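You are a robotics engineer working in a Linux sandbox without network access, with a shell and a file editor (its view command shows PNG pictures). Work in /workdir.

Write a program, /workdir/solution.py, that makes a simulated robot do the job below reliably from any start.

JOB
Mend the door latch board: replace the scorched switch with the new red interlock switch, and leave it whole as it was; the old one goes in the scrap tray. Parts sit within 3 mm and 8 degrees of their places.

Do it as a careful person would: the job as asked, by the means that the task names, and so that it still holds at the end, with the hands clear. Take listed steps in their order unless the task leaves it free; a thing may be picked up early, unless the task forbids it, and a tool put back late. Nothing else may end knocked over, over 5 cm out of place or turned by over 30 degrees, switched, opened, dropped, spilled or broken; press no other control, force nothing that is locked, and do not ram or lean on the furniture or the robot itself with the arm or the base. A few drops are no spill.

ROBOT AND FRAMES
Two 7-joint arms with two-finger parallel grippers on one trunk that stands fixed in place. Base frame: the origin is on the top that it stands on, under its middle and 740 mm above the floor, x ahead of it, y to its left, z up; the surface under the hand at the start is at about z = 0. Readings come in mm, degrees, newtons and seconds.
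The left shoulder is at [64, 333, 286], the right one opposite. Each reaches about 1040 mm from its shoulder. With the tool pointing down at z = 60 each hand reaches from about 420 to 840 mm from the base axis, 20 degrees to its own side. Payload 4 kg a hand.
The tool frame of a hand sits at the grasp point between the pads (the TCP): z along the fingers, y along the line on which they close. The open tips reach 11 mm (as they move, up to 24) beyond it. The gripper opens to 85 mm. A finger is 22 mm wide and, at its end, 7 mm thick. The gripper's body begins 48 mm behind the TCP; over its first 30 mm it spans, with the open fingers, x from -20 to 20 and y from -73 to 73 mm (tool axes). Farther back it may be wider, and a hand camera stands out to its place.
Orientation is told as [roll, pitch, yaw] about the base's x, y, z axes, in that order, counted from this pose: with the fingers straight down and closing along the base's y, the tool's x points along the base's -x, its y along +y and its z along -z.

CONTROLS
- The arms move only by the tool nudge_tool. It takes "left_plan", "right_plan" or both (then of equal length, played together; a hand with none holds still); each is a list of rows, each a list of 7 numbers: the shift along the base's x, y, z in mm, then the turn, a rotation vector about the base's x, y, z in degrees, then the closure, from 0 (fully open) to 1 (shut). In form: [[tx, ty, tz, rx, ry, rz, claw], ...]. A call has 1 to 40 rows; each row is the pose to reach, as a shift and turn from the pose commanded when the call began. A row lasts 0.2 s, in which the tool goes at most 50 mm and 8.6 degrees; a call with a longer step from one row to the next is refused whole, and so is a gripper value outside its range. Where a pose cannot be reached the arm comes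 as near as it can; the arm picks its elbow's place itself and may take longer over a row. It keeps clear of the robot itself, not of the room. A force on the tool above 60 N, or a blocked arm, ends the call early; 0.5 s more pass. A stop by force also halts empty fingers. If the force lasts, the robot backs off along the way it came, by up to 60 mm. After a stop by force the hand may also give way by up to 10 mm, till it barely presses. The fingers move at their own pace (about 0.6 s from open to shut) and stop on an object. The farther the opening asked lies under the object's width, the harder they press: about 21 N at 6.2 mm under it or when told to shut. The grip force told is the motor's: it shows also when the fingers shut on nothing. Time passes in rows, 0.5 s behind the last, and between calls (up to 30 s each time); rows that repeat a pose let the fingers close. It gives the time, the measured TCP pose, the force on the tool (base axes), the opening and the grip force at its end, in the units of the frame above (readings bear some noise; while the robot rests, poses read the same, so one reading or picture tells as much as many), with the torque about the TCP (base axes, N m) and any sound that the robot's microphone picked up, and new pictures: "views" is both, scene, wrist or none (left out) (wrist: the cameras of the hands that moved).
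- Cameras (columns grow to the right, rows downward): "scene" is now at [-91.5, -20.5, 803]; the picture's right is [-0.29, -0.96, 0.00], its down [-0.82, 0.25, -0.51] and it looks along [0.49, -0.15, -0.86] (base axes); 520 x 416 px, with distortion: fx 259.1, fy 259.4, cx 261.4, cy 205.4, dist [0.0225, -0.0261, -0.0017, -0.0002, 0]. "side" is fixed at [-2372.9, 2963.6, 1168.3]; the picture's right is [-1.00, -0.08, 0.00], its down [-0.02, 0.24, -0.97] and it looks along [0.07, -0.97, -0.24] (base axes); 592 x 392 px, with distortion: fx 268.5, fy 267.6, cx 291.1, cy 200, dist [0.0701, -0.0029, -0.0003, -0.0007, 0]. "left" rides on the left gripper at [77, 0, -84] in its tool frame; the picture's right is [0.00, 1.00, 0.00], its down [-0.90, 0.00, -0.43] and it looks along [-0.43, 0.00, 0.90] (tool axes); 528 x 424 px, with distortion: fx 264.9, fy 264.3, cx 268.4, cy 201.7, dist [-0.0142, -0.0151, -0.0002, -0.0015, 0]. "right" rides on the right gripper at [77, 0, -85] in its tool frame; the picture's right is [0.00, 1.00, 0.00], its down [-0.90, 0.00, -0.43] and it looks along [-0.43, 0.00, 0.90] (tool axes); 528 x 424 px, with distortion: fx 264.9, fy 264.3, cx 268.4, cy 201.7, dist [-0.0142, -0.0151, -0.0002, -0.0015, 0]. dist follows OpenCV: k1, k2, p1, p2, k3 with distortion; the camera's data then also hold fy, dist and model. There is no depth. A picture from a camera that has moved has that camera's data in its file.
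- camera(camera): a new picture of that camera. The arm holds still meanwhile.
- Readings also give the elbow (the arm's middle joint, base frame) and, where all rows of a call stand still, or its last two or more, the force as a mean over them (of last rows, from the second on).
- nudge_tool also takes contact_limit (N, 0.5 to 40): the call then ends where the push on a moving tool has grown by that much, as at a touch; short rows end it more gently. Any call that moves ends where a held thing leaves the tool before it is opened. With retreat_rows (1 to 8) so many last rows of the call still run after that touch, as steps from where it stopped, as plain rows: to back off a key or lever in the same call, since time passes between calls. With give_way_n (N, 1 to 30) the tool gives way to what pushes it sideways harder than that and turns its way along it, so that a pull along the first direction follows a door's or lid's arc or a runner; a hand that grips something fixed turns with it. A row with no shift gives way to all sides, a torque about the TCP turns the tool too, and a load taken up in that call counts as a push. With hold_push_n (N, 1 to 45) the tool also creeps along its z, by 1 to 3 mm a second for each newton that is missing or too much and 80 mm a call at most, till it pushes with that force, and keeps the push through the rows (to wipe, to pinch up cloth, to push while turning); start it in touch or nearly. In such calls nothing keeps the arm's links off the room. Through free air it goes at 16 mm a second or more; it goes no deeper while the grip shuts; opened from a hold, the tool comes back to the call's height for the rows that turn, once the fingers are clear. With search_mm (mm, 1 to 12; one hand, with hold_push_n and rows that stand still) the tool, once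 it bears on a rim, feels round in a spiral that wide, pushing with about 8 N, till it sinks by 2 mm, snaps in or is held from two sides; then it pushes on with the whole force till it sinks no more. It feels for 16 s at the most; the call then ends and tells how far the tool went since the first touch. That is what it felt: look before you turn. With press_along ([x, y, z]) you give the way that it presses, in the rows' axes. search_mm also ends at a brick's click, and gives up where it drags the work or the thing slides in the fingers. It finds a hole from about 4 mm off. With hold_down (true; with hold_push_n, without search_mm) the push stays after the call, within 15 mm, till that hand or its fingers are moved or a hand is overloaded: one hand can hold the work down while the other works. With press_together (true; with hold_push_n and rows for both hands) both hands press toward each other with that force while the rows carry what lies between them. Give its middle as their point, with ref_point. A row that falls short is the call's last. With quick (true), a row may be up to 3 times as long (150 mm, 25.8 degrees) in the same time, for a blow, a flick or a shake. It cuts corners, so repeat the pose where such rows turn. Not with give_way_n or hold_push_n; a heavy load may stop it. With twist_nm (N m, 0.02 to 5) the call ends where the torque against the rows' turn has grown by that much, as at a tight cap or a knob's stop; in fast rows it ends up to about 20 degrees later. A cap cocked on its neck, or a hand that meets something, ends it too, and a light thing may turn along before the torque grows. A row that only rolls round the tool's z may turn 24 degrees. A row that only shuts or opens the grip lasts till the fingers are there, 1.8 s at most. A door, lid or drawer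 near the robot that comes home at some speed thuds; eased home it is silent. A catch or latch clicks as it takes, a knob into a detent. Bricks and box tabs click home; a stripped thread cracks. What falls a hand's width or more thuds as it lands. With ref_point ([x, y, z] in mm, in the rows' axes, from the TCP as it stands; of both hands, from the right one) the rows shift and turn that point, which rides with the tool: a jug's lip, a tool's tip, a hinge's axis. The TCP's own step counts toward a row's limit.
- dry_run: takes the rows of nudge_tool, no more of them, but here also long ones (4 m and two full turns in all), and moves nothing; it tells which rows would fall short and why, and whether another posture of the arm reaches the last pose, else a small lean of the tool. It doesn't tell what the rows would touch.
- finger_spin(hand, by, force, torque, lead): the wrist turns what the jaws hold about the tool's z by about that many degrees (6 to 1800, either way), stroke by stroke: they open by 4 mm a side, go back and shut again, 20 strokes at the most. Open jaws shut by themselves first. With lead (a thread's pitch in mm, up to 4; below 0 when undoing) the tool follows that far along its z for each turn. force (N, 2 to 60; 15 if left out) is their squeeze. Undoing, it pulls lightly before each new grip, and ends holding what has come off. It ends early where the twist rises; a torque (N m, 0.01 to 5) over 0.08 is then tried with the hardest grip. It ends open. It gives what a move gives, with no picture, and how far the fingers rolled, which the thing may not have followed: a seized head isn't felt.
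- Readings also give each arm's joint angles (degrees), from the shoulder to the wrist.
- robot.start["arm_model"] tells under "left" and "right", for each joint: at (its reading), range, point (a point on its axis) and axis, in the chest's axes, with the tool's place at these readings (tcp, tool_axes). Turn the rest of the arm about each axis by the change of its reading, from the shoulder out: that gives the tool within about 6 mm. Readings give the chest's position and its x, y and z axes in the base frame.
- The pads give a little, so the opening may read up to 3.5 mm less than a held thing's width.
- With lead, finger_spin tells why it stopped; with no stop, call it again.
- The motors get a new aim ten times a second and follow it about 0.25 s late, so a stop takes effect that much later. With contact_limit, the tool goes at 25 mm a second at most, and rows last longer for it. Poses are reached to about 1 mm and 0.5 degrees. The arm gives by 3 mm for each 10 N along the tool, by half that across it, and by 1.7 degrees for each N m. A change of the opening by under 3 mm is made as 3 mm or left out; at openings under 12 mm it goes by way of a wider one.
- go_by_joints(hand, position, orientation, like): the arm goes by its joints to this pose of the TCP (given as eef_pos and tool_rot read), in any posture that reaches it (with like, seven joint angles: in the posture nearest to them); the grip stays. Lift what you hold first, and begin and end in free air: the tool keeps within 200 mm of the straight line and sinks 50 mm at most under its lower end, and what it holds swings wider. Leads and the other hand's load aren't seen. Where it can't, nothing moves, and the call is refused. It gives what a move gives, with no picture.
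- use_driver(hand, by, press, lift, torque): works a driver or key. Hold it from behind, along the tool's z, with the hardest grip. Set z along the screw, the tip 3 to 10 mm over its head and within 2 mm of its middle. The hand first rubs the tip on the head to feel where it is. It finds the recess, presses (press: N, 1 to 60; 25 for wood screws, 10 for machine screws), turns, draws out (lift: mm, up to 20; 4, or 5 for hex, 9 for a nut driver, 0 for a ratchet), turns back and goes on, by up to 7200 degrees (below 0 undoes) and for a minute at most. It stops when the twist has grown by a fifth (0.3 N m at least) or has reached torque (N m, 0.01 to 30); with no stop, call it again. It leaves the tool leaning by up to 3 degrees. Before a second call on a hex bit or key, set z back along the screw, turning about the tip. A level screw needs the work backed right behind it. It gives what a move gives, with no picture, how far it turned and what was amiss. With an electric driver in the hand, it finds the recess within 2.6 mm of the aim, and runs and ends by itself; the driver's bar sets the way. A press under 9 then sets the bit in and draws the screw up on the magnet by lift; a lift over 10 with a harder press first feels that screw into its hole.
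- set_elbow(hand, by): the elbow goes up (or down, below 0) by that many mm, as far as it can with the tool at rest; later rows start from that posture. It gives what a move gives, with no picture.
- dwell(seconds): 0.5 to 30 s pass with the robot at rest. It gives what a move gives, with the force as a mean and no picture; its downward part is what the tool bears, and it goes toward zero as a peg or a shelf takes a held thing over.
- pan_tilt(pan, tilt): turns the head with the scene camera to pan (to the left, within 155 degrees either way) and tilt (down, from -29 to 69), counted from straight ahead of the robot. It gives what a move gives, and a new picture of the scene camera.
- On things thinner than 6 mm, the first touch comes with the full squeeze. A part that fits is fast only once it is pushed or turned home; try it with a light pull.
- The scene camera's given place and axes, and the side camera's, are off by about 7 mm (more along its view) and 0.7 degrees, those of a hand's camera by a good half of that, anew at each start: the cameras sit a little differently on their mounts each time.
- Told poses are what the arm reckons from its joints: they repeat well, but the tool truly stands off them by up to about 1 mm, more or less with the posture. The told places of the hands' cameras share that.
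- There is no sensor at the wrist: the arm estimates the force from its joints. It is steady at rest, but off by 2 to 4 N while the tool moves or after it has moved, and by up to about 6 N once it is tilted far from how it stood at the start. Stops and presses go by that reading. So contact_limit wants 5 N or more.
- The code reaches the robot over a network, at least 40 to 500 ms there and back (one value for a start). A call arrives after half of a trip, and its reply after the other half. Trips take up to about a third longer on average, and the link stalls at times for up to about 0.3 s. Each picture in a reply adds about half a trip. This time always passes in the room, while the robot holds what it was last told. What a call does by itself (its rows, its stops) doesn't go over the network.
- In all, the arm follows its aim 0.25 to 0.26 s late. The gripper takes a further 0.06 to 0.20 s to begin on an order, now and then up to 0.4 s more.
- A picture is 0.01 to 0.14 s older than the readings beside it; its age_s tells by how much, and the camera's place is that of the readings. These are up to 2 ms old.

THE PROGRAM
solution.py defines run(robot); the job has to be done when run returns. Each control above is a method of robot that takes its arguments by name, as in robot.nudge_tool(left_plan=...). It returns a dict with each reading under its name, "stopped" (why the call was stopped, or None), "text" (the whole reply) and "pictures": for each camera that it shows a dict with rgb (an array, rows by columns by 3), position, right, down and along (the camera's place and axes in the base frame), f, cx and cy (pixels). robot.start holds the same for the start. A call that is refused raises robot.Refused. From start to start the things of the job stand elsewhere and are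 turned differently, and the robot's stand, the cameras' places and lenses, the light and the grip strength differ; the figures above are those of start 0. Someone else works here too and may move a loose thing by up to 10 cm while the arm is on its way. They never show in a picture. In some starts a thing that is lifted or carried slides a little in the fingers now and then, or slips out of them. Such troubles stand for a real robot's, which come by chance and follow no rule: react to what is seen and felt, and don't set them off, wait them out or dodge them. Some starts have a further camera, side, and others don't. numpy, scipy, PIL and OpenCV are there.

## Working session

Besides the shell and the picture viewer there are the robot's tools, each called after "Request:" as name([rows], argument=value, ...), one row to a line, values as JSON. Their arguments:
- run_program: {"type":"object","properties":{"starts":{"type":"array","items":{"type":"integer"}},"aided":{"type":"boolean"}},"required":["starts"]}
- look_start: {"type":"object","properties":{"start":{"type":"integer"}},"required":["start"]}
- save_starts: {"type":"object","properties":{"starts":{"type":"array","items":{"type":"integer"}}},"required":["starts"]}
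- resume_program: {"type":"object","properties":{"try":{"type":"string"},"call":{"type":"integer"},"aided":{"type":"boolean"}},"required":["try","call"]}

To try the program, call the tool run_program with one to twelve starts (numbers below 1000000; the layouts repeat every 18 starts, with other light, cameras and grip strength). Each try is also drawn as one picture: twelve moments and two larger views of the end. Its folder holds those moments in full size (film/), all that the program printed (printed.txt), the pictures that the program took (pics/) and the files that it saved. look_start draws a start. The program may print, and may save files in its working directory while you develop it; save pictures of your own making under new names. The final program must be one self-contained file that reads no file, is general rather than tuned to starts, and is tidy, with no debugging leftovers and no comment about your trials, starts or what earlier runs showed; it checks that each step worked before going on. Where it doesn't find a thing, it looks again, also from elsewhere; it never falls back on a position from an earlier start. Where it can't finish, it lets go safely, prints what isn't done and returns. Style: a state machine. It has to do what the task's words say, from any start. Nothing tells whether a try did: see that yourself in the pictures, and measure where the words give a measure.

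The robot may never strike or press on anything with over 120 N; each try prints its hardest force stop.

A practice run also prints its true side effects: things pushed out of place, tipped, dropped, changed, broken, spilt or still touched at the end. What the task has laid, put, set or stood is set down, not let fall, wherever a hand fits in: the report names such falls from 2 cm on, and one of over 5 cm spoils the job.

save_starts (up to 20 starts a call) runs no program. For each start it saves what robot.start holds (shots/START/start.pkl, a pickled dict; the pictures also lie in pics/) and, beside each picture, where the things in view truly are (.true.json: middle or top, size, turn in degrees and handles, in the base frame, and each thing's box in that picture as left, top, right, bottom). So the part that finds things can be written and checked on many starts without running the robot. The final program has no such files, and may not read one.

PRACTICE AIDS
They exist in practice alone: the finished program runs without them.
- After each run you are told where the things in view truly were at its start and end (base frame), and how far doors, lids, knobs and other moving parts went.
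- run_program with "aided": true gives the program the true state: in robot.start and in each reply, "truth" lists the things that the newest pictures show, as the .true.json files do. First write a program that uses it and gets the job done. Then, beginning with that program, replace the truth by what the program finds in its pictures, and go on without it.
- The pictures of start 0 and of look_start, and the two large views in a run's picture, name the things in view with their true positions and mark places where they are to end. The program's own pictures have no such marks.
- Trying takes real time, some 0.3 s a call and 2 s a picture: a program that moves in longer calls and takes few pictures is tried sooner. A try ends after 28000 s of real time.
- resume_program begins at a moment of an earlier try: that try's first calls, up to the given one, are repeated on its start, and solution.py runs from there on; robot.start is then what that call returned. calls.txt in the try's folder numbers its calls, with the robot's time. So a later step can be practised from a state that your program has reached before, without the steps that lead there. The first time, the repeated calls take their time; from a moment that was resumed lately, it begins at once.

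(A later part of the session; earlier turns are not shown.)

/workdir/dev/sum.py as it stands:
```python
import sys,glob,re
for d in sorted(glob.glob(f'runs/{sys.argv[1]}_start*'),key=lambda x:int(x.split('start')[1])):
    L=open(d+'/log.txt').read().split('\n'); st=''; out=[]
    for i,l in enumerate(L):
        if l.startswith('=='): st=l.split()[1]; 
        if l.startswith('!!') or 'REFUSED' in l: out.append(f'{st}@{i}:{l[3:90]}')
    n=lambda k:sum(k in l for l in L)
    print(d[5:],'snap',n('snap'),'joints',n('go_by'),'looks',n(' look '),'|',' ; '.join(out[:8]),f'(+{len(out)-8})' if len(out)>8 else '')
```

```bash
cd /workdir && ls && wc -l src/* && cat build.sh && python3 dev/sum.py 024
```

```text
__pycache__
build.sh
dev
pics
runs
shots
solution.py
src
start0
view
  123 src/a_geometry.py
  229 src/b_seeing.py
  276 src/c_things.py
  370 src/d_arm.py
  194 src/e_room.py
  539 src/f_job.py
 1731 total
#!/bin/bash
cd /workdir; cat src/[a-z]_*.py > solution.py
[ "$1" = final ] || cat dev/debug.py >> solution.py
[ -f dev/scn_$1.py ] && cat dev/scn_$1.py >> solution.py
python3 -m py_compile solution.py && wc -l solution.py
024_start0 snap 2 joints 17 looks 69 | scrap_old@134:the scorched switch slipped out of the fingers ; fit_cap@280:the retainer cap slipped out of the fingers ; fit_cap@314:the retainer cap slipped out of the fingers 
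024_start1 snap 2 joints 7 looks 50 | remove_bar@98:the keeper bar slipped out of the fingers 
024_start2 snap 2 joints 20 looks 80 | remove_bar@96:the keeper bar slipped out of the fingers ; fit_cap@281:the retainer cap slipped out of the fingers ; fit_cap@348:the retainer cap slipped out of the fingers 
024_start3 snap 2 joints 17 looks 78 | remove_cap@58:the retainer cap slipped out of the fingers ; fit_bar@183:the keeper bar slipped out of the fingers ; fit_bar@225:the keeper bar slipped out of the fingers ; fit_cap@316:the retainer cap slipped out of the fingers 
024_start4 snap 0 joints 9 looks 45 | remove_bar@96:the keeper bar slipped out of the fingers ; scrap_old@168:the scorched switch slipped out of the fingers ; scrap_old@203:the scorched switch slipped out of the fingers ; scrap_old@223:no hand can reach the scorched switch ; scrap_old@227:no hand can reach the scorched switch ; scrap_old@230:no hand can reach the scorched switch ; scrap_old@233:no hand can reach the scorched switch ; scrap_old@236:no hand can reach the scorched switch (+3)
024_start5 snap 2 joints 6 looks 68 | remove_cap@55:the retainer cap slipped out of the fingers ; remove_cap@89:the retainer cap slipped out of the fingers ; remove_cap@123:the retainer cap slipped out of the fingers 
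024_start6 snap 2 joints 7 looks 59 | fit_switch@137:the red interlock switch slipped out of the fingers ; fit_cap@255:the retainer cap slipped out of the fingers 
024_start8 snap 2 joints 8 looks 72 | fit_switch@138:the red interlock switch slipped out of the fingers ; fit_bar@202:the keeper bar slipped out of the fingers ; fit_bar@257:the keeper bar slipped out of the fingers 
```

```bash
cd /workdir && cat src/f_job.py
```

```text
# -------------------------------------------------------------------------------- job

HOVER = 100.0           # TCP height for carrying and for a close look
LOAD_HEIGHT = 68.0      # a carried part clears the board with its lowest corner this high
MOST_TROUBLES = 10      # on end, with no part brought to its place in between
MOST_STEPS = 150


class State(Enum):
    PREPARE = auto()
    SEARCH = auto()
    EXAMINE = auto()
    SET_RIGHT = auto()
    REMOVE_CAP = auto()
    REMOVE_BAR = auto()
    SCRAP_OLD = auto()
    FIT_SWITCH = auto()
    FIT_BAR = auto()
    FIT_CAP = auto()
    PRESS_CAP = auto()
    INSPECT = auto()
    RECOVER = auto()
    GIVE_UP = auto()
    WITHDRAW = auto()
    END = auto()


HEADWAY = (State.REMOVE_CAP, State.REMOVE_BAR, State.SCRAP_OLD,
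           State.FIT_SWITCH, State.FIT_BAR, State.FIT_CAP)


def cheapest(options, *extra_costs):
    """Of (cost, option) pairs the one that costs least once its extra costs are counted in."""
    best = (np.inf, None)
    for cost, option in sorted(options, key=first):
        if cost >= best[0]:
            break
        for extra_cost in extra_costs:
            if cost < best[0]:
                cost += extra_cost(option)
        if cost < best[0]:
            best = (cost, option)
    return best


class Job:
    """The state machine: each state does one step and checks it; what is known names the next."""

    def __init__(self, robot):
        self.robot = robot
        self.room = Room()
        self.arms = [Arm(robot, side, self.room) for side in ("left", "right")]
        self.arm = min(self.arms, key=lambda arm: abs(arm.pose.p[1]))
        self.stations = [0.65 * (self.arms[0].pose.p + self.arms[1].pose.p) / 2.0]
        self.steps = 0
        self.troubles = 0
        self.inspected = False

    def run(self):
        steps = {
            State.PREPARE: self.prepare, State.SEARCH: self.search,
            State.EXAMINE: self.examine, State.SET_RIGHT: self.set_right,
            State.REMOVE_CAP: self.remove_cap, State.REMOVE_BAR: self.remove_bar,
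            State.SCRAP_OLD: self.scrap_old, State.FIT_SWITCH: self.fit_switch,
            State.FIT_BAR: self.fit_bar, State.FIT_CAP: self.fit_cap,
            State.PRESS_CAP: self.press_cap, State.INSPECT: self.inspect,
            State.RECOVER: self.recover, State.GIVE_UP: self.give_up, State.WITHDRAW: self.withdraw}
        state = State.PREPARE
        while state is not State.END:
            self.steps += 1
            try:
                steps[state]()
                state = self.after_success(state)
            except (Trouble, self.robot.Refused) as trouble:
                print(f"{state.name}: {trouble}")
                self.troubles += 1
                state = self.after_trouble(state)
        undone = self.undone()
        print("Not done: " + "; ".join(undone) if undone else "The latch board is mended.")

    def after_success(self, state):
        room = self.room
        if state in (State.GIVE_UP, State.WITHDRAW):
            return State.WITHDRAW if state is State.GIVE_UP else State.END
        if state in HEADWAY:
            self.troubles = 0
        if self.steps > MOST_STEPS:
            return State.GIVE_UP
        if room.lost():
            return State.SEARCH
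        if room.doubtful():
            return State.EXAMINE
        if room.astray():
            return State.SET_RIGHT
        if room.new.place is not Place.BOARD:
            if any(cap.place is Place.BOARD for cap in room.caps):
                return State.REMOVE_CAP
            if room.bar.place is Place.BOARD:
                return State.REMOVE_BAR
        if room.old.place is not Place.TRAY:
            return State.SCRAP_OLD
        if room.new.place is not Place.BOARD:
            return State.FIT_SWITCH
        if room.bar.place is not Place.BOARD:
            return State.FIT_BAR
        if any(cap.place is Place.BOARD and not cap.fast for cap in room.caps):
            return State.PRESS_CAP
        if any(cap.place is not Place.BOARD for cap in room.caps):
            return State.FIT_CAP
        return State.WITHDRAW if self.inspected else State.INSPECT

    def after_trouble(self, state):
        if state in (State.GIVE_UP, State.WITHDRAW):
            return self.after_success(state)
        return State.RECOVER if self.troubles < MOST_TROUBLES else State.GIVE_UP

    def undone(self):
        room = self.room
        undone = [f"the {part.name} is not on the board" for part in room.kept
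                  if part.place is not Place.BOARD]
        undone += [f"a {cap.name} is not pushed home" for cap in room.caps
                   if cap.place is Place.BOARD and not cap.fast]
        if room.old.place is not Place.TRAY:
            undone.append(f"the {room.old.name} is not in the scrap tray")
        return undone or ([] if self.inspected else ["the last inspection"])

    # states

    def prepare(self):
        for arm in self.arms:
            arm.rise_to(HIGH)
        self.engage(self.arm)
        self.survey(self.stations[0])

    def search(self):
        thing = self.room.lost()[0]
        if thing.pose is not None:
            for view in self.views_of(thing.pose.p, 230.0):
                self.room.search(thing, [view], thing.pose.p, 1.5 * SEARCH_RADIUS)
                if not thing.lost:
                    return
        self.survey(self.next_station())
        if thing.lost:
            raise Trouble(f"the {thing.name} is not to be seen")

    def examine(self):
        part = self.room.doubtful()[0]
        self.engage(self.arm_for(part.centre))
        self.calibrate()
        self.arm.set_opening(FULL_OPENING)
        views = list(self.views_of(part.centre, 82.0, ahead=-45.0))
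        if len(views) < 2:
            raise Trouble(f"no camera can be brought near the {part.name}")
        self.room.examine(part, views)

    def set_right(self):
        """Brings a fallen part onto the mat, or a quarter turn nearer to upright."""
        part = self.room.astray()[0]
        wrong_side_up = part.turns_to_upright(part.pose.R) > 0
        turn_over = (wrong_side_up and part is not self.room.bar
                     and not self.room.board.is_under(part.centre))
        spots = self.room.free_spots(part, self.room.board.pose.p)
        self.take(part, spots, turn_over)
        self.put_on_mat(spots, topple=wrong_side_up and part is self.room.bar)

    def remove_cap(self):
        cap = next(cap for cap in self.room.caps if cap.place is Place.BOARD)
        cap.fast = False
        self.lay_aside(cap)

    def remove_bar(self):
        self.lay_aside(self.room.bar)

    def scrap_old(self):
        tray, old = self.room.tray, self.room.old
        spots = [(0.0, Pose.of_thing(TRAY_FLOOR * UP, yaw)) for yaw in range(0, 360, 30)]
        self.take(old, on(tray, spots))
        spot_in_tray = self.carry_to(tray, spots)[0]
        self.set_down(tray.pose @ spot_in_tray)
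        self.let_go(Place.TRAY)
        self.check_scrapped([self.look_from_above()])

    def fit_switch(self):
        self.fit(self.room.new)

    def fit_bar(self):
        self.fit(self.room.bar)

    def fit_cap(self):
        self.fit(next(cap for cap in self.room.caps if cap.place is not Place.BOARD))

    def press_cap(self):
        """Presses a cap that has not snapped on with the tips of the shut fingers."""
        cap = next(cap for cap in self.room.caps if cap.place is Place.BOARD and not cap.fast)
        hold = self.hover_over(cap, [(0.0, cap.pose)])
        arm = self.arm
        arm.set_opening(0.0)
        top = cap.corners[:, 2].max()
        axes = (cap.pose @ hold.taking).R
        lowest_edge = [PAD_HALF_WIDTH * -np.sign(np.round(axes[2, 0], 1)), 0.0, TIP_REACH]
        tool = Pose(cap.pose.at_height(top).p - axes @ lowest_edge, axes)
        arm.straight(tool.shifted(12.0 * UP), 3.0, contact_limit=TOUCH)
        touch = arm.straight(tool.shifted(-6.0 * UP), 1.0, contact_limit=TOUCH)
        if not touch["stopped"] or arm.pose.p[2] > tool.p[2] + 4.0:
            cap.lose()
            raise Trouble(f"the {cap.name} does not stand as high as it should")
        cap.fast = arm.push_down(25.0)
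        self.check_seated(cap, self.look_from_above())
        if not cap.fast:
            raise Trouble(f"the {cap.name} was not pushed hard enough")

    def inspect(self):
        """A last look at the scrap tray and at the caps, which hold bar and switch down."""
        room = self.room
        self.check_scrapped(self.views_of(room.tray.pose.p, 180.0))
        self.engage(self.arm_for(room.board.pose.p))
        self.calibrate()
        views = list(self.views_of(room.board.pose.p, 130.0, ahead=35.0, count=2))
        if not views:
            raise Trouble("no camera can be brought over the board")
        for cap in room.caps:
            self.check_seated(cap, *views)
        self.inspected = True

    def recover(self):
        """Gets the hand empty and clear, so that any step can follow."""
        arm = self.arm
        if arm.folded:
            return
        if not arm.load:
            arm.set_opening(max(arm.opening + 4.0, 20.0))
        arm.rise_to(HOVER, 10.0)
        if arm.load:
            self.put_on_mat(self.room.free_spots(arm.load, arm.pose.p))

    def give_up(self):
        arm = self.arm
        if arm.load:
            arm.straight(arm.aim.at_height(10.0), 3.0, contact_limit=TOUCH)
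            self.let_go(Place.LOOSE)

    def withdraw(self):
        if not self.arm.folded:
            self.arm.rise_to(HOVER + 50.0)

    # looking

    def engage(self, arm):
        for other in self.arms:
            if other is not arm:
                other.fold()
        self.arm = arm
        arm.unfold()

    def arm_for(self, point):
        """The working arm, unless the other one is clearly better placed to look at a point."""
        return min(self.arms, key=lambda arm: abs(flat_distance(point, arm.linkage.shoulder) - 430.0)
                   + 150.0 * (arm is not self.arm))

    def views_of(self, point, z, ahead=0.0, count=4):
        """Views of a point from several sides, each taken when it is asked for."""
        self.engage(self.arm_for(point))
        return self.arm.look_from(self.arm.viewpoints(point, z, ahead, count))

    def look_from_above(self):
        self.arm.rise_to(HOVER, 10.0)
        return self.arm.look()

    def survey(self, station):
        views = list(self.views_of(station, HIGH))
        self.room.map_mat(views)
        for thing in self.room.lost() if self.room.mat.any() and views else []:
            self.room.search(thing, views, station, 500.0)

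    def next_station(self):
        """A place over bare mat, within reach and well off those looked from so far."""
        points = self.room.mat_points[::8, ::8].reshape(-1, 3)
        points = points[(self.room.free_room(points) > 70.0) & (np.linalg.norm(points, axis=1) < 520.0)]
        if not len(points):
            return self.stations[0]
        apart = np.min([flat_distance(points, station) for station in self.stations], axis=0)
        self.stations.append(points[np.abs(apart - 260.0).argmin()])
        return self.stations[-1]

    def calibrate(self):
        """Finds, once, the camera's true place on the hand from views of the white plate."""
        arm, board = self.arm, self.room.board
        if arm.calibrated:
            return
        views = list(arm.look_from(arm.viewpoints(board.pose.p, 130.0, 35.0, 4, sway=25.0)))
        if len(views) < 2:
            raise Trouble(f"the {arm.side} camera cannot be brought over the board")
        self.room.search(board, views, board.pose.p, SEARCH_RADIUS)
        fit = fit_outline(views, BOARD, board.pose, (10, 10, 0, 0, 0, 5),
                          mount_spread=(4, 4, 7, 0.4, 0.4, 0.4), reaches=(20, 12, 6, 3, 2, 2))
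        if fit.support < MATCHED:
            board.lose()
            raise Trouble("the views of the latch board do not agree")
        for view in views:
            view.camera = view.camera @ fit.mount
        self.room.note(board, fit.pose, views)
        arm.mount, arm.calibrated = fit.mount, True

    def past_load(self, view):
        return view.without([self.arm.load_pose(view.tool).apply(self.arm.load.shape.corners)])

    def measure_hold(self, view):
        """Measures how the part sits between the fingers."""
        arm, part = self.arm, self.arm.load
        long = part is self.room.bar
        fit = fit_outline([view], part.shape, arm.load_pose(view.tool),
                          (4, 1, 0, 0, 3 * long, 1 * long), axes=turn(view.tool.yaw * UP))
        if fit.support < 0.3:
            raise Trouble(f"the {part.name} sits badly in the fingers")
        tool = fit.pose.inverse() @ view.tool
        arm.hold = Hold(tool, tool, arm.hold.width)

    def check_seated(self, part, *views):
        for view in views:
            self.room.measure(self.room.board, view)
            spread = (2, 2, 0, 0, 0, 0 if part.shape is CAP else 2)
            fit = fit_outline([view], part.shape, part.pose, spread, reaches=(4, 2, 2))
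            if fit.support > MATCHED and part.distance_from(fit.pose) < 2.5:
                return
        part.lose()
        raise Trouble(f"the {part.name} is not seen in its place")

    def check_scrapped(self, views):
        room = self.room
        for view in views:
            score, pose = spot([view], SCORCHED, room.tray.pose.p, 60.0, TRAY_FLOOR, room.tray.is_under)
            if score > SCORCHED.least_score:
                room.old.pose = pose
                return
        room.old.lose()
        raise Trouble(f"the {room.old.name} is not seen in the tray")

    # planning

    def effort(self, arm, tool):
        """How hard it is to work at a tool pose, and to see the board from there."""
        if np.any(self.room.gap(tool.apply(HAND_BALLS[:, :3])) < HAND_BALLS[:, 3] + 2.0):
            return np.inf
        effort = arm.posture(tool)[0]
        high = tool.at_height(LEAN_HEIGHT)
        for pose in [levelled(tool).at_height(HOVER)] + [high, levelled(high)] * int(is_steep(tool)):
            if effort < np.inf:
                effort = max(effort, arm.posture(pose)[0])
        if self.room.board.is_under(tool.p):
            effort += self.room.board.gap(tool.apply(HAND_BALLS[-1, :3]) * [1, 1, 0]) / 60.0
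        return effort

    def whim(self, options):
        """After troubles the costs are blurred, so that other ways get tried."""
        blur = np.random.default_rng(self.troubles).uniform(0.0, 0.5 * self.troubles, len(options))
        return [(cost + extra, option) for (cost, option), extra in zip(options, blur)]

    def best_target(self, arm, putting, targets, yaw):
        """The easiest of the targets for a hand that comes turned to `yaw`, with its cost."""
        return cheapest(targets, lambda target: abs(wrap(target.yaw + putting.yaw - yaw)) / 360.0,
                        lambda target: self.effort(arm, target @ putting))

    def best_grasp(self, part, targets, turn_over=False):
        """The easiest arm and hold for taking a part to one of the targets; None if none."""
        def taking_cost(grasp):
            arm, hold = grasp
            tool = part.pose @ hold.taking
            return abs(wrap(tool.yaw - arm.pose.yaw)) / 360.0 + self.effort(arm, tool)

        def putting_cost(grasp):
            arm, hold = grasp
            return self.best_target(arm, hold.putting, targets, (part.pose @ hold.taking).yaw)[0]

        holds = part.holds(lambda points: self.room.gap(points, but=part), turn_over)
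        grasps = [(cost + 2.0 * (arm is not self.arm), (arm, hold))
                  for arm in self.arms for cost, hold in holds]
        return cheapest(self.whim(grasps), taking_cost, putting_cost)[1]

    # handling

    def lay_aside(self, part):
        spots = self.room.free_spots(part, part.centre)
        self.take(part, spots)
        self.put_on_mat(spots)

    def take(self, part, targets, turn_over=False):
        """Takes a part up for one of the targets, or else lays it nearer to them."""
        if self.best_grasp(part, targets, turn_over):
            self.pick(part, targets, turn_over)
            return
        goal = min(targets, key=first)[1].p if targets else part.centre
        spots = [(cost + abs(wrap(spot.yaw - 100.0 * self.troubles)) / 90.0, spot)
                 for cost, spot in self.room.free_spots(part, goal)]
        self.pick(part, spots)
        self.put_on_mat(spots)
        raise Trouble(f"the {part.name} had to be laid elsewhere first")

    def hover_over(self, part, targets, turn_over=False):
        """Brings a hand over a part, measures where that is now, and gives the hold for it."""
        for _ in range(5):
            grasp = self.best_grasp(part, targets, turn_over)
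            if not grasp:
                raise Trouble(f"no hand can reach the {part.name}")
            arm, hold = grasp
            self.engage(arm)
            if not arm.calibrated:
                self.calibrate()
                continue
            planned = part.pose @ hold.taking
            arm.travel(planned.at_height(HOVER))
            arm.set_opening(hold.width + FINGER_PLAY)
            self.room.measure(self.room.board if part.place is Place.BOARD else part, arm.look())
            if planned.is_near(part.pose @ hold.taking, 15.0, 10.0):
                return hold
        raise Trouble(f"the {part.name} does not stay put")

    def pick(self, part, targets, turn_over=False):
        hold = self.hover_over(part, targets, turn_over)
        arm, seated = self.arm, part.place is Place.BOARD
        arm.straight((part.pose @ hold.taking).shifted(20.0 * UP))
        self.room.measure(self.room.board if seated else part, arm.look())
        tool = part.pose @ hold.taking
        if flat_distance(tool.p, arm.pose.p) > 5.0:
            raise Trouble(f"the hand is not over the {part.name}")
        arm.straight(tool, 3.0, contact_limit=TOUCH)
        if arm.pose.p[2] > tool.p[2] + 2.5:
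            part.lose()
            raise Trouble(f"the fingers met something above the {part.name}")
        arm.set_opening(0.0)
        if abs(arm.opening - hold.width) > 2.5:
            part.lose()
            raise Trouble(f"the fingers did not get hold of the {part.name}")
        arm.load, arm.hold = part, hold.moved(tool.inverse() @ arm.pose)
        part.place, part.doubtful = Place.HAND, turn_over or not part.upright
        arm.straight(arm.aim.shifted((6.0 + part.pin_length * seated) * UP), 2.0, contact_limit=35.0)
        arm.rise_to(max(HOVER, LOAD_HEIGHT + tool.p[2] - part.corners[:, 2].min()), 10.0)

    def easiest(self, targets):
        """The target to which the load is brought most easily."""
        arm = self.arm
        target = self.best_target(arm, arm.hold.putting, targets, arm.pose.yaw)[1]
        if target is None:
            raise OutOfReach(f"the {arm.side} hand finds no place for the {arm.load.name}")
        return target

    def carry_over(self, target):
        """Carries the load over a target, and gives the view from there."""
        self.arm.travel(levelled(target @ self.arm.hold.putting).at_height(HOVER))
        return self.arm.look()

    def carry_to(self, thing, targets):
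        """Carries the load over one of these poses in a thing's frame; gives it, and the view."""
        for _ in range(4):
            before, target = thing.pose, self.easiest(on(thing, targets))
            view = self.carry_over(target)
            self.room.measure(thing, self.past_load(view))
            if thing.pose.is_near(before, 15.0, 10.0):
                return before.inverse() @ target, view
        raise Trouble(f"the {thing.name} does not stay put")

    def put_on_mat(self, spots, topple=False):
        part, target = self.arm.load, self.easiest(spots)
        self.room.use_up(target.p)
        view = self.past_load(self.carry_over(target))
        length, width = part.halves[0, :2] + 18.0
        area = flat_grid(np.arange(-length, length, 2.0), np.arange(-width, width, 2.0), 0.0)
        if view.share("green", target.apply(area)) < 0.93:
            raise Trouble(f"the place meant for the {part.name} is not free")
        self.set_down(target)
        self.let_go(Place.LOOSE)
        if topple:
            self.push_over()
        view = self.look_from_above()
        if not part.doubtful:
            self.room.measure(part, view)

    def set_down(self, target):
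        """Lowers the load till it rests on the target's floor."""
        arm, part = self.arm, self.arm.load
        tool = target @ arm.hold.putting
        if is_steep(tool):
            arm.lean_to(tool)
        arm.straight(tool.at_height(min(tool.p[2] + 30.0, arm.aim.p[2])), 10.0)
        touch = arm.straight(tool.shifted(-7.0 * UP), 2.0, contact_limit=TOUCH)
        if not touch["stopped"] or arm.pose.p[2] > tool.p[2] + 12.0:
            raise Trouble(f"the {part.name} found no footing")
        part.pose = arm.load_pose(tool).shifted((arm.pose.p - tool.p) * [1, 1, 0])

    def let_go(self, place):
        arm = self.arm
        arm.load.place, arm.load = place, None
        arm.set_opening(arm.opening + FINGER_PLAY + 2.0)

    def push_over(self):
        """Tips the bar, which stands on edge between the open fingers, onto its face."""
        arm = self.arm
        droop = PAD_HALF_WIDTH * abs(arm.aim.R[2, 0])
        tips = arm.aim.apply([0.0, 0.0, TIP_REACH])[2] - droop
        arm.straight(arm.aim.shifted((12.0 - tips) * UP))
        arm.straight(arm.aim @ Pose([0.0, arm.opening / 2.0 + 8.0, 0.0]), 2.0, contact_limit=TOUCH)

    def fit(self, part):
        """Puts a part on its pins or posts, if it can the way round that it was."""
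        board = self.room.board
        seats = [(2.5 * bool(yaw), part.seat.turned(yaw)) for yaw in part.turns]
        self.take(part, on(board, seats))
        arm = self.arm
        seat, view = self.carry_to(board, seats)
        self.measure_hold(view)
        ready = (board.pose @ seat).shifted((part.pin_length + 4.0) * UP)
        arm.straight(ready @ arm.hold.putting, 3.0, contact_limit=TOUCH)
        view = arm.look()
        self.measure_hold(view)
        self.room.measure(board, self.past_load(view))

        tool = board.pose @ seat @ arm.hold.putting
        arm.heard_snap = False
        arm.straight(tool.at_height(arm.aim.p[2]))
        arm.straight(tool.shifted(-6.0 * UP), 1.0, contact_limit=TOUCH)
        if arm.pose.p[2] > tool.p[2] + 3.5:
            arm.feel_in()
        if arm.pose.p[2] > tool.p[2] + 3.5:
            raise Trouble(f"the {part.name} did not go on")
        if part in self.room.caps:
            part.fast = arm.push_down(8.0) or arm.heard_snap
        part.pose = board.pose @ part.seat
        self.let_go(Place.BOARD)
        self.check_seated(part, self.look_from_above())


def on(thing, targets):
    """Targets that are given in a thing's frame, in the base frame."""
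    return [(cost, thing.pose @ pose) for cost, pose in targets]


def run(robot):
    Job(robot).run()
```

```bash
cd /workdir && cat src/a_geometry.py src/b_seeing.py
```

```text
"""Mends the microwave door latch board.

The two retainer caps and the keeper bar are taken off and laid aside, the scorched
switch goes into the scrap tray, the red switch goes onto its pins, and bar and caps
are put back. Everything is found with the hand cameras. One arm works at a time while
the other stands folded over its base. Lengths are in mm, angles in degrees.
"""
import contextlib
import copy
import itertools
from dataclasses import dataclass, replace
from enum import Enum, auto
from typing import Callable

import cv2
import numpy as np
from scipy.optimize import least_squares
from scipy.spatial.transform import Rotation


class Trouble(Exception):
    """A step did not work; the job looks at things afresh and goes on from there."""


class OutOfReach(Trouble):
    """An arm found no posture or no way for a pose; it has touched nothing."""


# --------------------------------------------------------------------------- geometry

UP = np.array([0.0, 0.0, 1.0])
FINGERS_DOWN = np.diag([-1.0, 1.0, -1.0])
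FULL_OPENING = 85.3
TIP_REACH = 24.4            # nearly shut fingertips beyond the TCP
PAD_HALF_WIDTH = 11.0


def first(pair):
    return pair[0]


def wrap(angle):
    return (angle + 180.0) % 360.0 - 180.0


def turn(vector):
    return Rotation.from_rotvec(vector, degrees=True).as_matrix()


def turn_vector(matrix):
    return Rotation.from_matrix(matrix).as_rotvec(degrees=True)


def heading(angle):
    return np.array([np.cos(np.radians(angle)), np.sin(np.radians(angle)), 0.0])


def bearing(vector):
    return np.degrees(np.arctan2(vector[1], vector[0]))


def flat_distance(a, b):
    return np.linalg.norm((np.asarray(a) - b)[..., :2], axis=-1)


def flat_grid(xs, ys, z):
    return np.array([(x, y, z) for x in xs for y in ys], float)


class Pose:
    """A place p and axes R. Yaw is about the vertical, tilt about the pose's own y."""

    def __init__(self, p=(0.0, 0.0, 0.0), R=None):
        self.p = np.array(p, float)
        self.R = np.eye(3) if R is None else R

    @classmethod
    def of_thing(cls, p, yaw=0.0, tilt=0.0):
        return cls(p, turn([0, 0, yaw]) @ turn([0, tilt, 0]))

    @classmethod
    def of_tool(cls, p, yaw, tilt=0.0):
        return cls(p, cls.of_thing(p, yaw, tilt).R @ FINGERS_DOWN)

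    def __matmul__(self, other):
        return Pose(self.apply(other.p), self.R @ other.R)

    def apply(self, points):
        return np.asarray(points, float) @ self.R.T + self.p

    def local(self, points):
        return (np.asarray(points, float) - self.p) @ self.R

    def inverse(self):
        return Pose(-self.p @ self.R, self.R.T)

    def shifted(self, shift):
        return Pose(self.p + shift, self.R)

    def turned(self, yaw):
        return Pose(self.p, turn(yaw * UP) @ self.R)

    def at_height(self, z):
        return Pose([self.p[0], self.p[1], z], self.R)

    def toward(self, other, share):
        rotation = turn(share * turn_vector(other.R @ self.R.T))
        return Pose(self.p + share * (other.p - self.p), rotation @ self.R)

    def apart(self, other):
        """The distance and the angle to another pose."""
        return np.linalg.norm(other.p - self.p), np.linalg.norm(turn_vector(other.R @ self.R.T))

    def is_near(self, other, distance, angle):
        return np.all(np.less(self.apart(other), (distance, angle)))

    @property
    def yaw(self):
        return bearing(self.R[:, 1]) - 90.0

    @property
    def tilt(self):
        return np.degrees(np.arctan(-self.R[2, 0] / self.R[2, 2]))


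# ----------------------------------------------------------------------------- seeing

MAT_COLOUR = np.array([0.726, 1.0, 0.86], np.float32)      # the green mat in white light
COLOURS = {     # bounds on log(red / green), log(blue / green) and log(brightness)
    "green": ((-0.7, -0.45, -9), (-0.15, 0.05, 9)),
    "white": ((-0.14, -0.25, 0.0), (0.16, 0.2, 9)),
    "dark": ((-0.14, -0.25, -9), (0.2, 0.35, -0.1)),
    "yellow": ((-0.05, -3.0, -9), (0.36, -0.5, 9)),
    "gold": ((-0.05, -3.0, -9), (0.45, -0.28, 9)),
    "orange": ((0.36, -3.0, -9), (3.0, -0.26, 9)),
    "red": ((0.25, -0.26, -9), (3.0, 0.4, 9)),
    "sooty": ((-0.03, -0.42, -9), (3.0, 0.3, 0.05)),
    "blue": ((-3.0, 0.25, -9), (0.0, 3.0, 9)),
}


class View:
    """One picture of a hand camera, balanced on the mat's colour."""

    def __init__(self, picture, tool, opening, mount):
        axes = np.array([picture["right"], picture["down"], picture["along"]]).T
        self.camera = Pose(picture["position"], Rotation.from_matrix(axes).as_matrix()) @ mount
        self.tool = tool
        self.focal = np.array([picture["f"], picture.get("fy", picture["f"])])
        self.centre = np.array([picture["cx"], picture["cy"]])
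        self.distortion = picture.get("dist", np.zeros(5))
        self.clear = np.ones(picture["rgb"].shape[:2], np.float32)
        for finger in finger_corners(opening):
            self.hide(tool.apply(finger))
        rgb = cv2.GaussianBlur(picture["rgb"].astype(np.float32), (0, 0), 0.7) + 4.0
        self.rgb = rgb / self.mat_colour(rgb) * MAT_COLOUR
        red, green, blue = np.log(self.rgb).transpose(2, 0, 1)
        self.tones = np.dstack([red - green, blue - green, green])

    def mat_colour(self, rgb):
        """The mat is the greenest wide thing in a picture."""
        pixels = rgb[::3, ::3][self.clear[::3, ::3] > 0]
        greenness = np.log(pixels[:, 1] / pixels[:, 0])
        mat = pixels[np.abs(greenness - np.percentile(greenness, 88) + 0.03) < 0.08]
        return np.median(mat, axis=0)

    def project(self, points, camera=None):
        local = (camera or self.camera).local(points)
        x, y = np.moveaxis(local[..., :2] / np.maximum(local[..., 2:], 10.0), -1, 0)
        k1, k2, p1, p2, k3 = self.distortion
        r2 = np.minimum(x * x + y * y, 2.0)
        gain = 1 + r2 * (k1 + r2 * (k2 + r2 * k3)) + 2 * (p1 * y + p2 * x) * (r2 < 2.0)
        return np.stack([x * gain + p2 * r2, y * gain + p1 * r2], axis=-1) * self.focal + self.centre

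    def hide(self, corners, margin=3):
        """Leaves out of account what the convex solid with these corners covers."""
        hull = cv2.convexHull(np.clip(self.project(corners), -9999, 9999).astype(np.int32))
        cv2.fillConvexPoly(self.clear, hull, 0.0)
        cv2.polylines(self.clear, [hull], True, 0.0, 2 * margin)

    def without(self, solids):
        """This view with some more solids hidden."""
        view = copy.copy(self)
        view.clear = self.clear.copy()
        for corners in solids:
            view.hide(corners)
        return view

    def shows_hole(self, face, radius):
        """Above 0 if a face, which looks along its z, is uneven round its middle; 0 if unseen."""
        sight = face.local(self.camera.p)
        if sight[2] < 0.25 * np.linalg.norm(sight):
            return 0.0
        across = Pose.of_thing((0, 0, 0), bearing(sight))
        lines = (face @ across).apply(radius * flat_grid((-0.25, 0, 0.25), np.linspace(-1, 1, 11), 0))
        shades = np.log(sample(self.rgb[..., 0], self.project(lines)) + 0.01).reshape(3, -1)
        return min(shades.std(axis=1).mean(), 0.3) - 0.06

    def colour(self, name):
        low, high = COLOURS[name]
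        return cv2.inRange(self.tones, low, high).astype(np.float32) / 255.0

    def votes(self, colour, pixels):
        """At each pixel 1 for the colour, -1 for another and 0 where nothing is seen."""
        return sample((2.0 * self.colour(colour) - 1.0) * self.clear, pixels)

    def share(self, colour, points):
        """How much of what is seen at these points has the colour."""
        pixels = self.project(points)
        seen = sample(self.clear, pixels)
        return (sample(self.colour(colour), pixels) * seen).sum() / max(seen.sum(), 1.0)


def finger_corners(opening):
    """The corners of convex solids that hold the fingers and the palm, in the tool frame."""
    gap = opening / 2.0 + 1.0
    tip = TIP_REACH - 13.5 * (opening / FULL_OPENING) ** 2.5
    finger = [(11, gap, tip), (11, gap + 6, tip), (13, gap, tip - 65), (13, gap + 22, tip - 42)]
    link = [(15, gap + 8, tip - 45), (15, gap + 26, tip - 42), (20, 12, -70), (20, 66, -75)]
    solids = [[(x * front, y * side, z) for x, y, z in corners for front in (-1, 1)]
              for corners in (finger, link) for side in (-1, 1)]
    return np.array(solids, float)


def sample(image, pixels, interpolation=cv2.INTER_LINEAR):
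    """The picture's values at these pixels; 0 outside it."""
    grid = np.clip(pixels, -9, 9999).astype(np.float32)
    return cv2.remap(image, grid if grid.ndim == 3 else grid[None], None,
                     interpolation).reshape(grid.shape[:-1])


def grid_points(centre, radius, step, z):
    """A level square lattice; rows run along y, columns along x."""
    offsets = np.arange(-int(radius / step), int(radius / step) + 1) * step
    x, y = np.meshgrid(centre[0] + offsets, centre[1] + offsets)
    return np.dstack([x, y, np.full_like(x, z)])


def inside(points, rectangle):
    x_low, x_high, y_low, y_high = rectangle
    x, y = points[..., 0], points[..., 1]
    return (x >= x_low) & (x <= x_high) & (y >= y_low) & (y <= y_high)


@dataclass(frozen=True)
class Patch:
    """A level area of a thing or round it that has a colour, or with weight < 0 has not."""
    colour: str
    weight: float
    rectangle: tuple
    hole: tuple = (1, 0, 1, 0)

    def covers(self, points):
        return inside(points, self.rectangle) & ~inside(points, self.hole)


def spot(views, shape, centre, radius, floor=0.0, allowed=None):
    """The best match of a shape's colour pattern, seen from above: its score and its pose."""
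    reach = max(np.hypot(*np.abs(patch.rectangle).reshape(2, 2).max(1)) for patch in shape.patches)
    points = grid_points(centre, radius + reach, shape.grain, floor + shape.pattern_height)
    pixels = [view.project(points) for view in views]
    seen = np.maximum(sum(sample(view.clear, at) for view, at in zip(views, pixels)), 1.0)
    votes = {colour: sum(view.votes(colour, at) for view, at in zip(views, pixels)) / seen
             for colour in {patch.colour for patch in shape.patches}}
    barred = flat_distance(points, centre) > radius
    if allowed:
        barred |= ~allowed(points)
    best = (-np.inf, None)
    for yaw in shape.search_yaws:
        local = Pose.of_thing((0, 0, 0), yaw).local(grid_points((0, 0), reach, shape.grain, 0))
        score = 0.0
        for patch in shape.patches:
            kernel = patch.covers(local).astype(np.float32)
            score += cv2.filter2D(votes[patch.colour], -1, kernel * patch.weight / kernel.sum())
        score[barred] = -np.inf
        index = np.unravel_index(score.argmax(), score.shape)
        if score[index] > best[0]:
            best = (score[index], Pose.of_thing(points[index] - shape.pattern_height * UP, yaw))
    return best


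class Outline:
    """Points along a shape's silhouette in a view, and the picture's edge next to each."""

    def __init__(self, view, shape, pose, camera, reach):
        self.view = view
        corners = view.project(pose.apply(shape.corners), camera)
        hull = cv2.convexHull(corners.astype(np.float32), returnPoints=False).ravel()
        hull = np.r_[hull, hull[0]]
        sides = np.diff(corners[hull], axis=0)
        run = np.r_[0.0, np.cumsum(np.linalg.norm(sides, axis=1))]
        marks = np.linspace(0.0, run[-1], 201)[1:-1]
        points = np.stack([np.interp(marks, run, column) for column in shape.corners[hull].T], axis=1)
        normals = sides[np.searchsorted(run, marks) - 1] @ [[0, -1], [1, 0]]
        normals /= np.linalg.norm(normals, axis=1, keepdims=True)
        pixels = view.project(pose.apply(points), camera)
        seen = sample(view.clear, pixels) > 0.99

        across = np.arange(-reach - 1.0, reach + 1.01, 0.25)
        lines = pixels[:, None] + across[:, None] * normals[:, None]
        profiles = sample(shape.contrast(view), lines, cv2.INTER_CUBIC)
        unhidden = sample(view.clear, lines) > 0.99
        fall = (profiles[:, :-4] - profiles[:, 4:]) * unhidden[:, :-4] * unhidden[:, 4:]
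        peak = np.clip(fall.argmax(axis=1), 2, fall.shape[1] - 3)
        before, top, after = (fall[np.arange(len(peak)), peak + k] for k in (-2, 0, 2))
        offset = across[peak + 2] + 0.25 * (before - after) / np.minimum(before - 2 * top + after, -1e-6)
        found = seen & (top > shape.least_edge) & (top >= np.maximum(before, after))

        self.seen = points[seen]
        self.points, self.normals = points[found], normals[found]
        self.edges = (pixels + offset[:, None] * normals)[found]

    def misses(self, pose, camera):
        """By how many pixels the silhouette lies outside the edges."""
        return ((self.view.project(pose.apply(self.points), camera) - self.edges) * self.normals).sum(1)


@dataclass
class Fit:
    pose: Pose
    mount: Pose         # the correction found for the camera's place
    support: float      # the share of the visible silhouette that lies on an edge


def fit_outline(views, shape, pose, spread, axes=np.eye(3), mount_spread=(0,) * 6, reaches=(8, 4, 2, 2)):
    """Shifts and turns a shape, about `axes` and within `spread`, till it matches the views."""
    scale = np.r_[spread, mount_spread, 0.4]
    free = np.flatnonzero(scale)

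    def unpack(values):
        change = np.zeros(len(scale))
        change[free] = values * scale[free]
        moved = Pose(pose.p + axes @ change[:3], turn(axes @ change[3:6]) @ pose.R)
        return moved, Pose(change[6:9], turn(change[9:12])), change[12]

    def misses(values):
        moved, mount, swell = unpack(values)
        return np.concatenate([line.misses(moved, line.view.camera @ mount) + swell for line in lines])

    values = np.zeros(len(free))
    for reach in reaches:
        moved, mount, _ = unpack(values)
        lines = [Outline(view, shape, moved, view.camera @ mount, reach) for view in views]
        values = least_squares(lambda v: np.r_[misses(v), v * np.r_[np.full(len(v) - 1, 0.3), 1.0]],
                               values, loss="cauchy", f_scale=0.2 * reach, max_nfev=25).x
    seen = np.vstack([line.seen for line in lines])
    met = np.vstack([line.points for line in lines])[np.abs(misses(values)) < 0.8]
    support = len(met) / max(len(seen), 40)
    if shape.ends_from:
        ends_met, ends_seen = ((np.abs(points[:, 0]) > shape.ends_from).sum() for points in (met, seen))
        support = min(support, 0.25 + ends_met / max(ends_seen, 6))
    return Fit(*unpack(values)[:2], support)
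```

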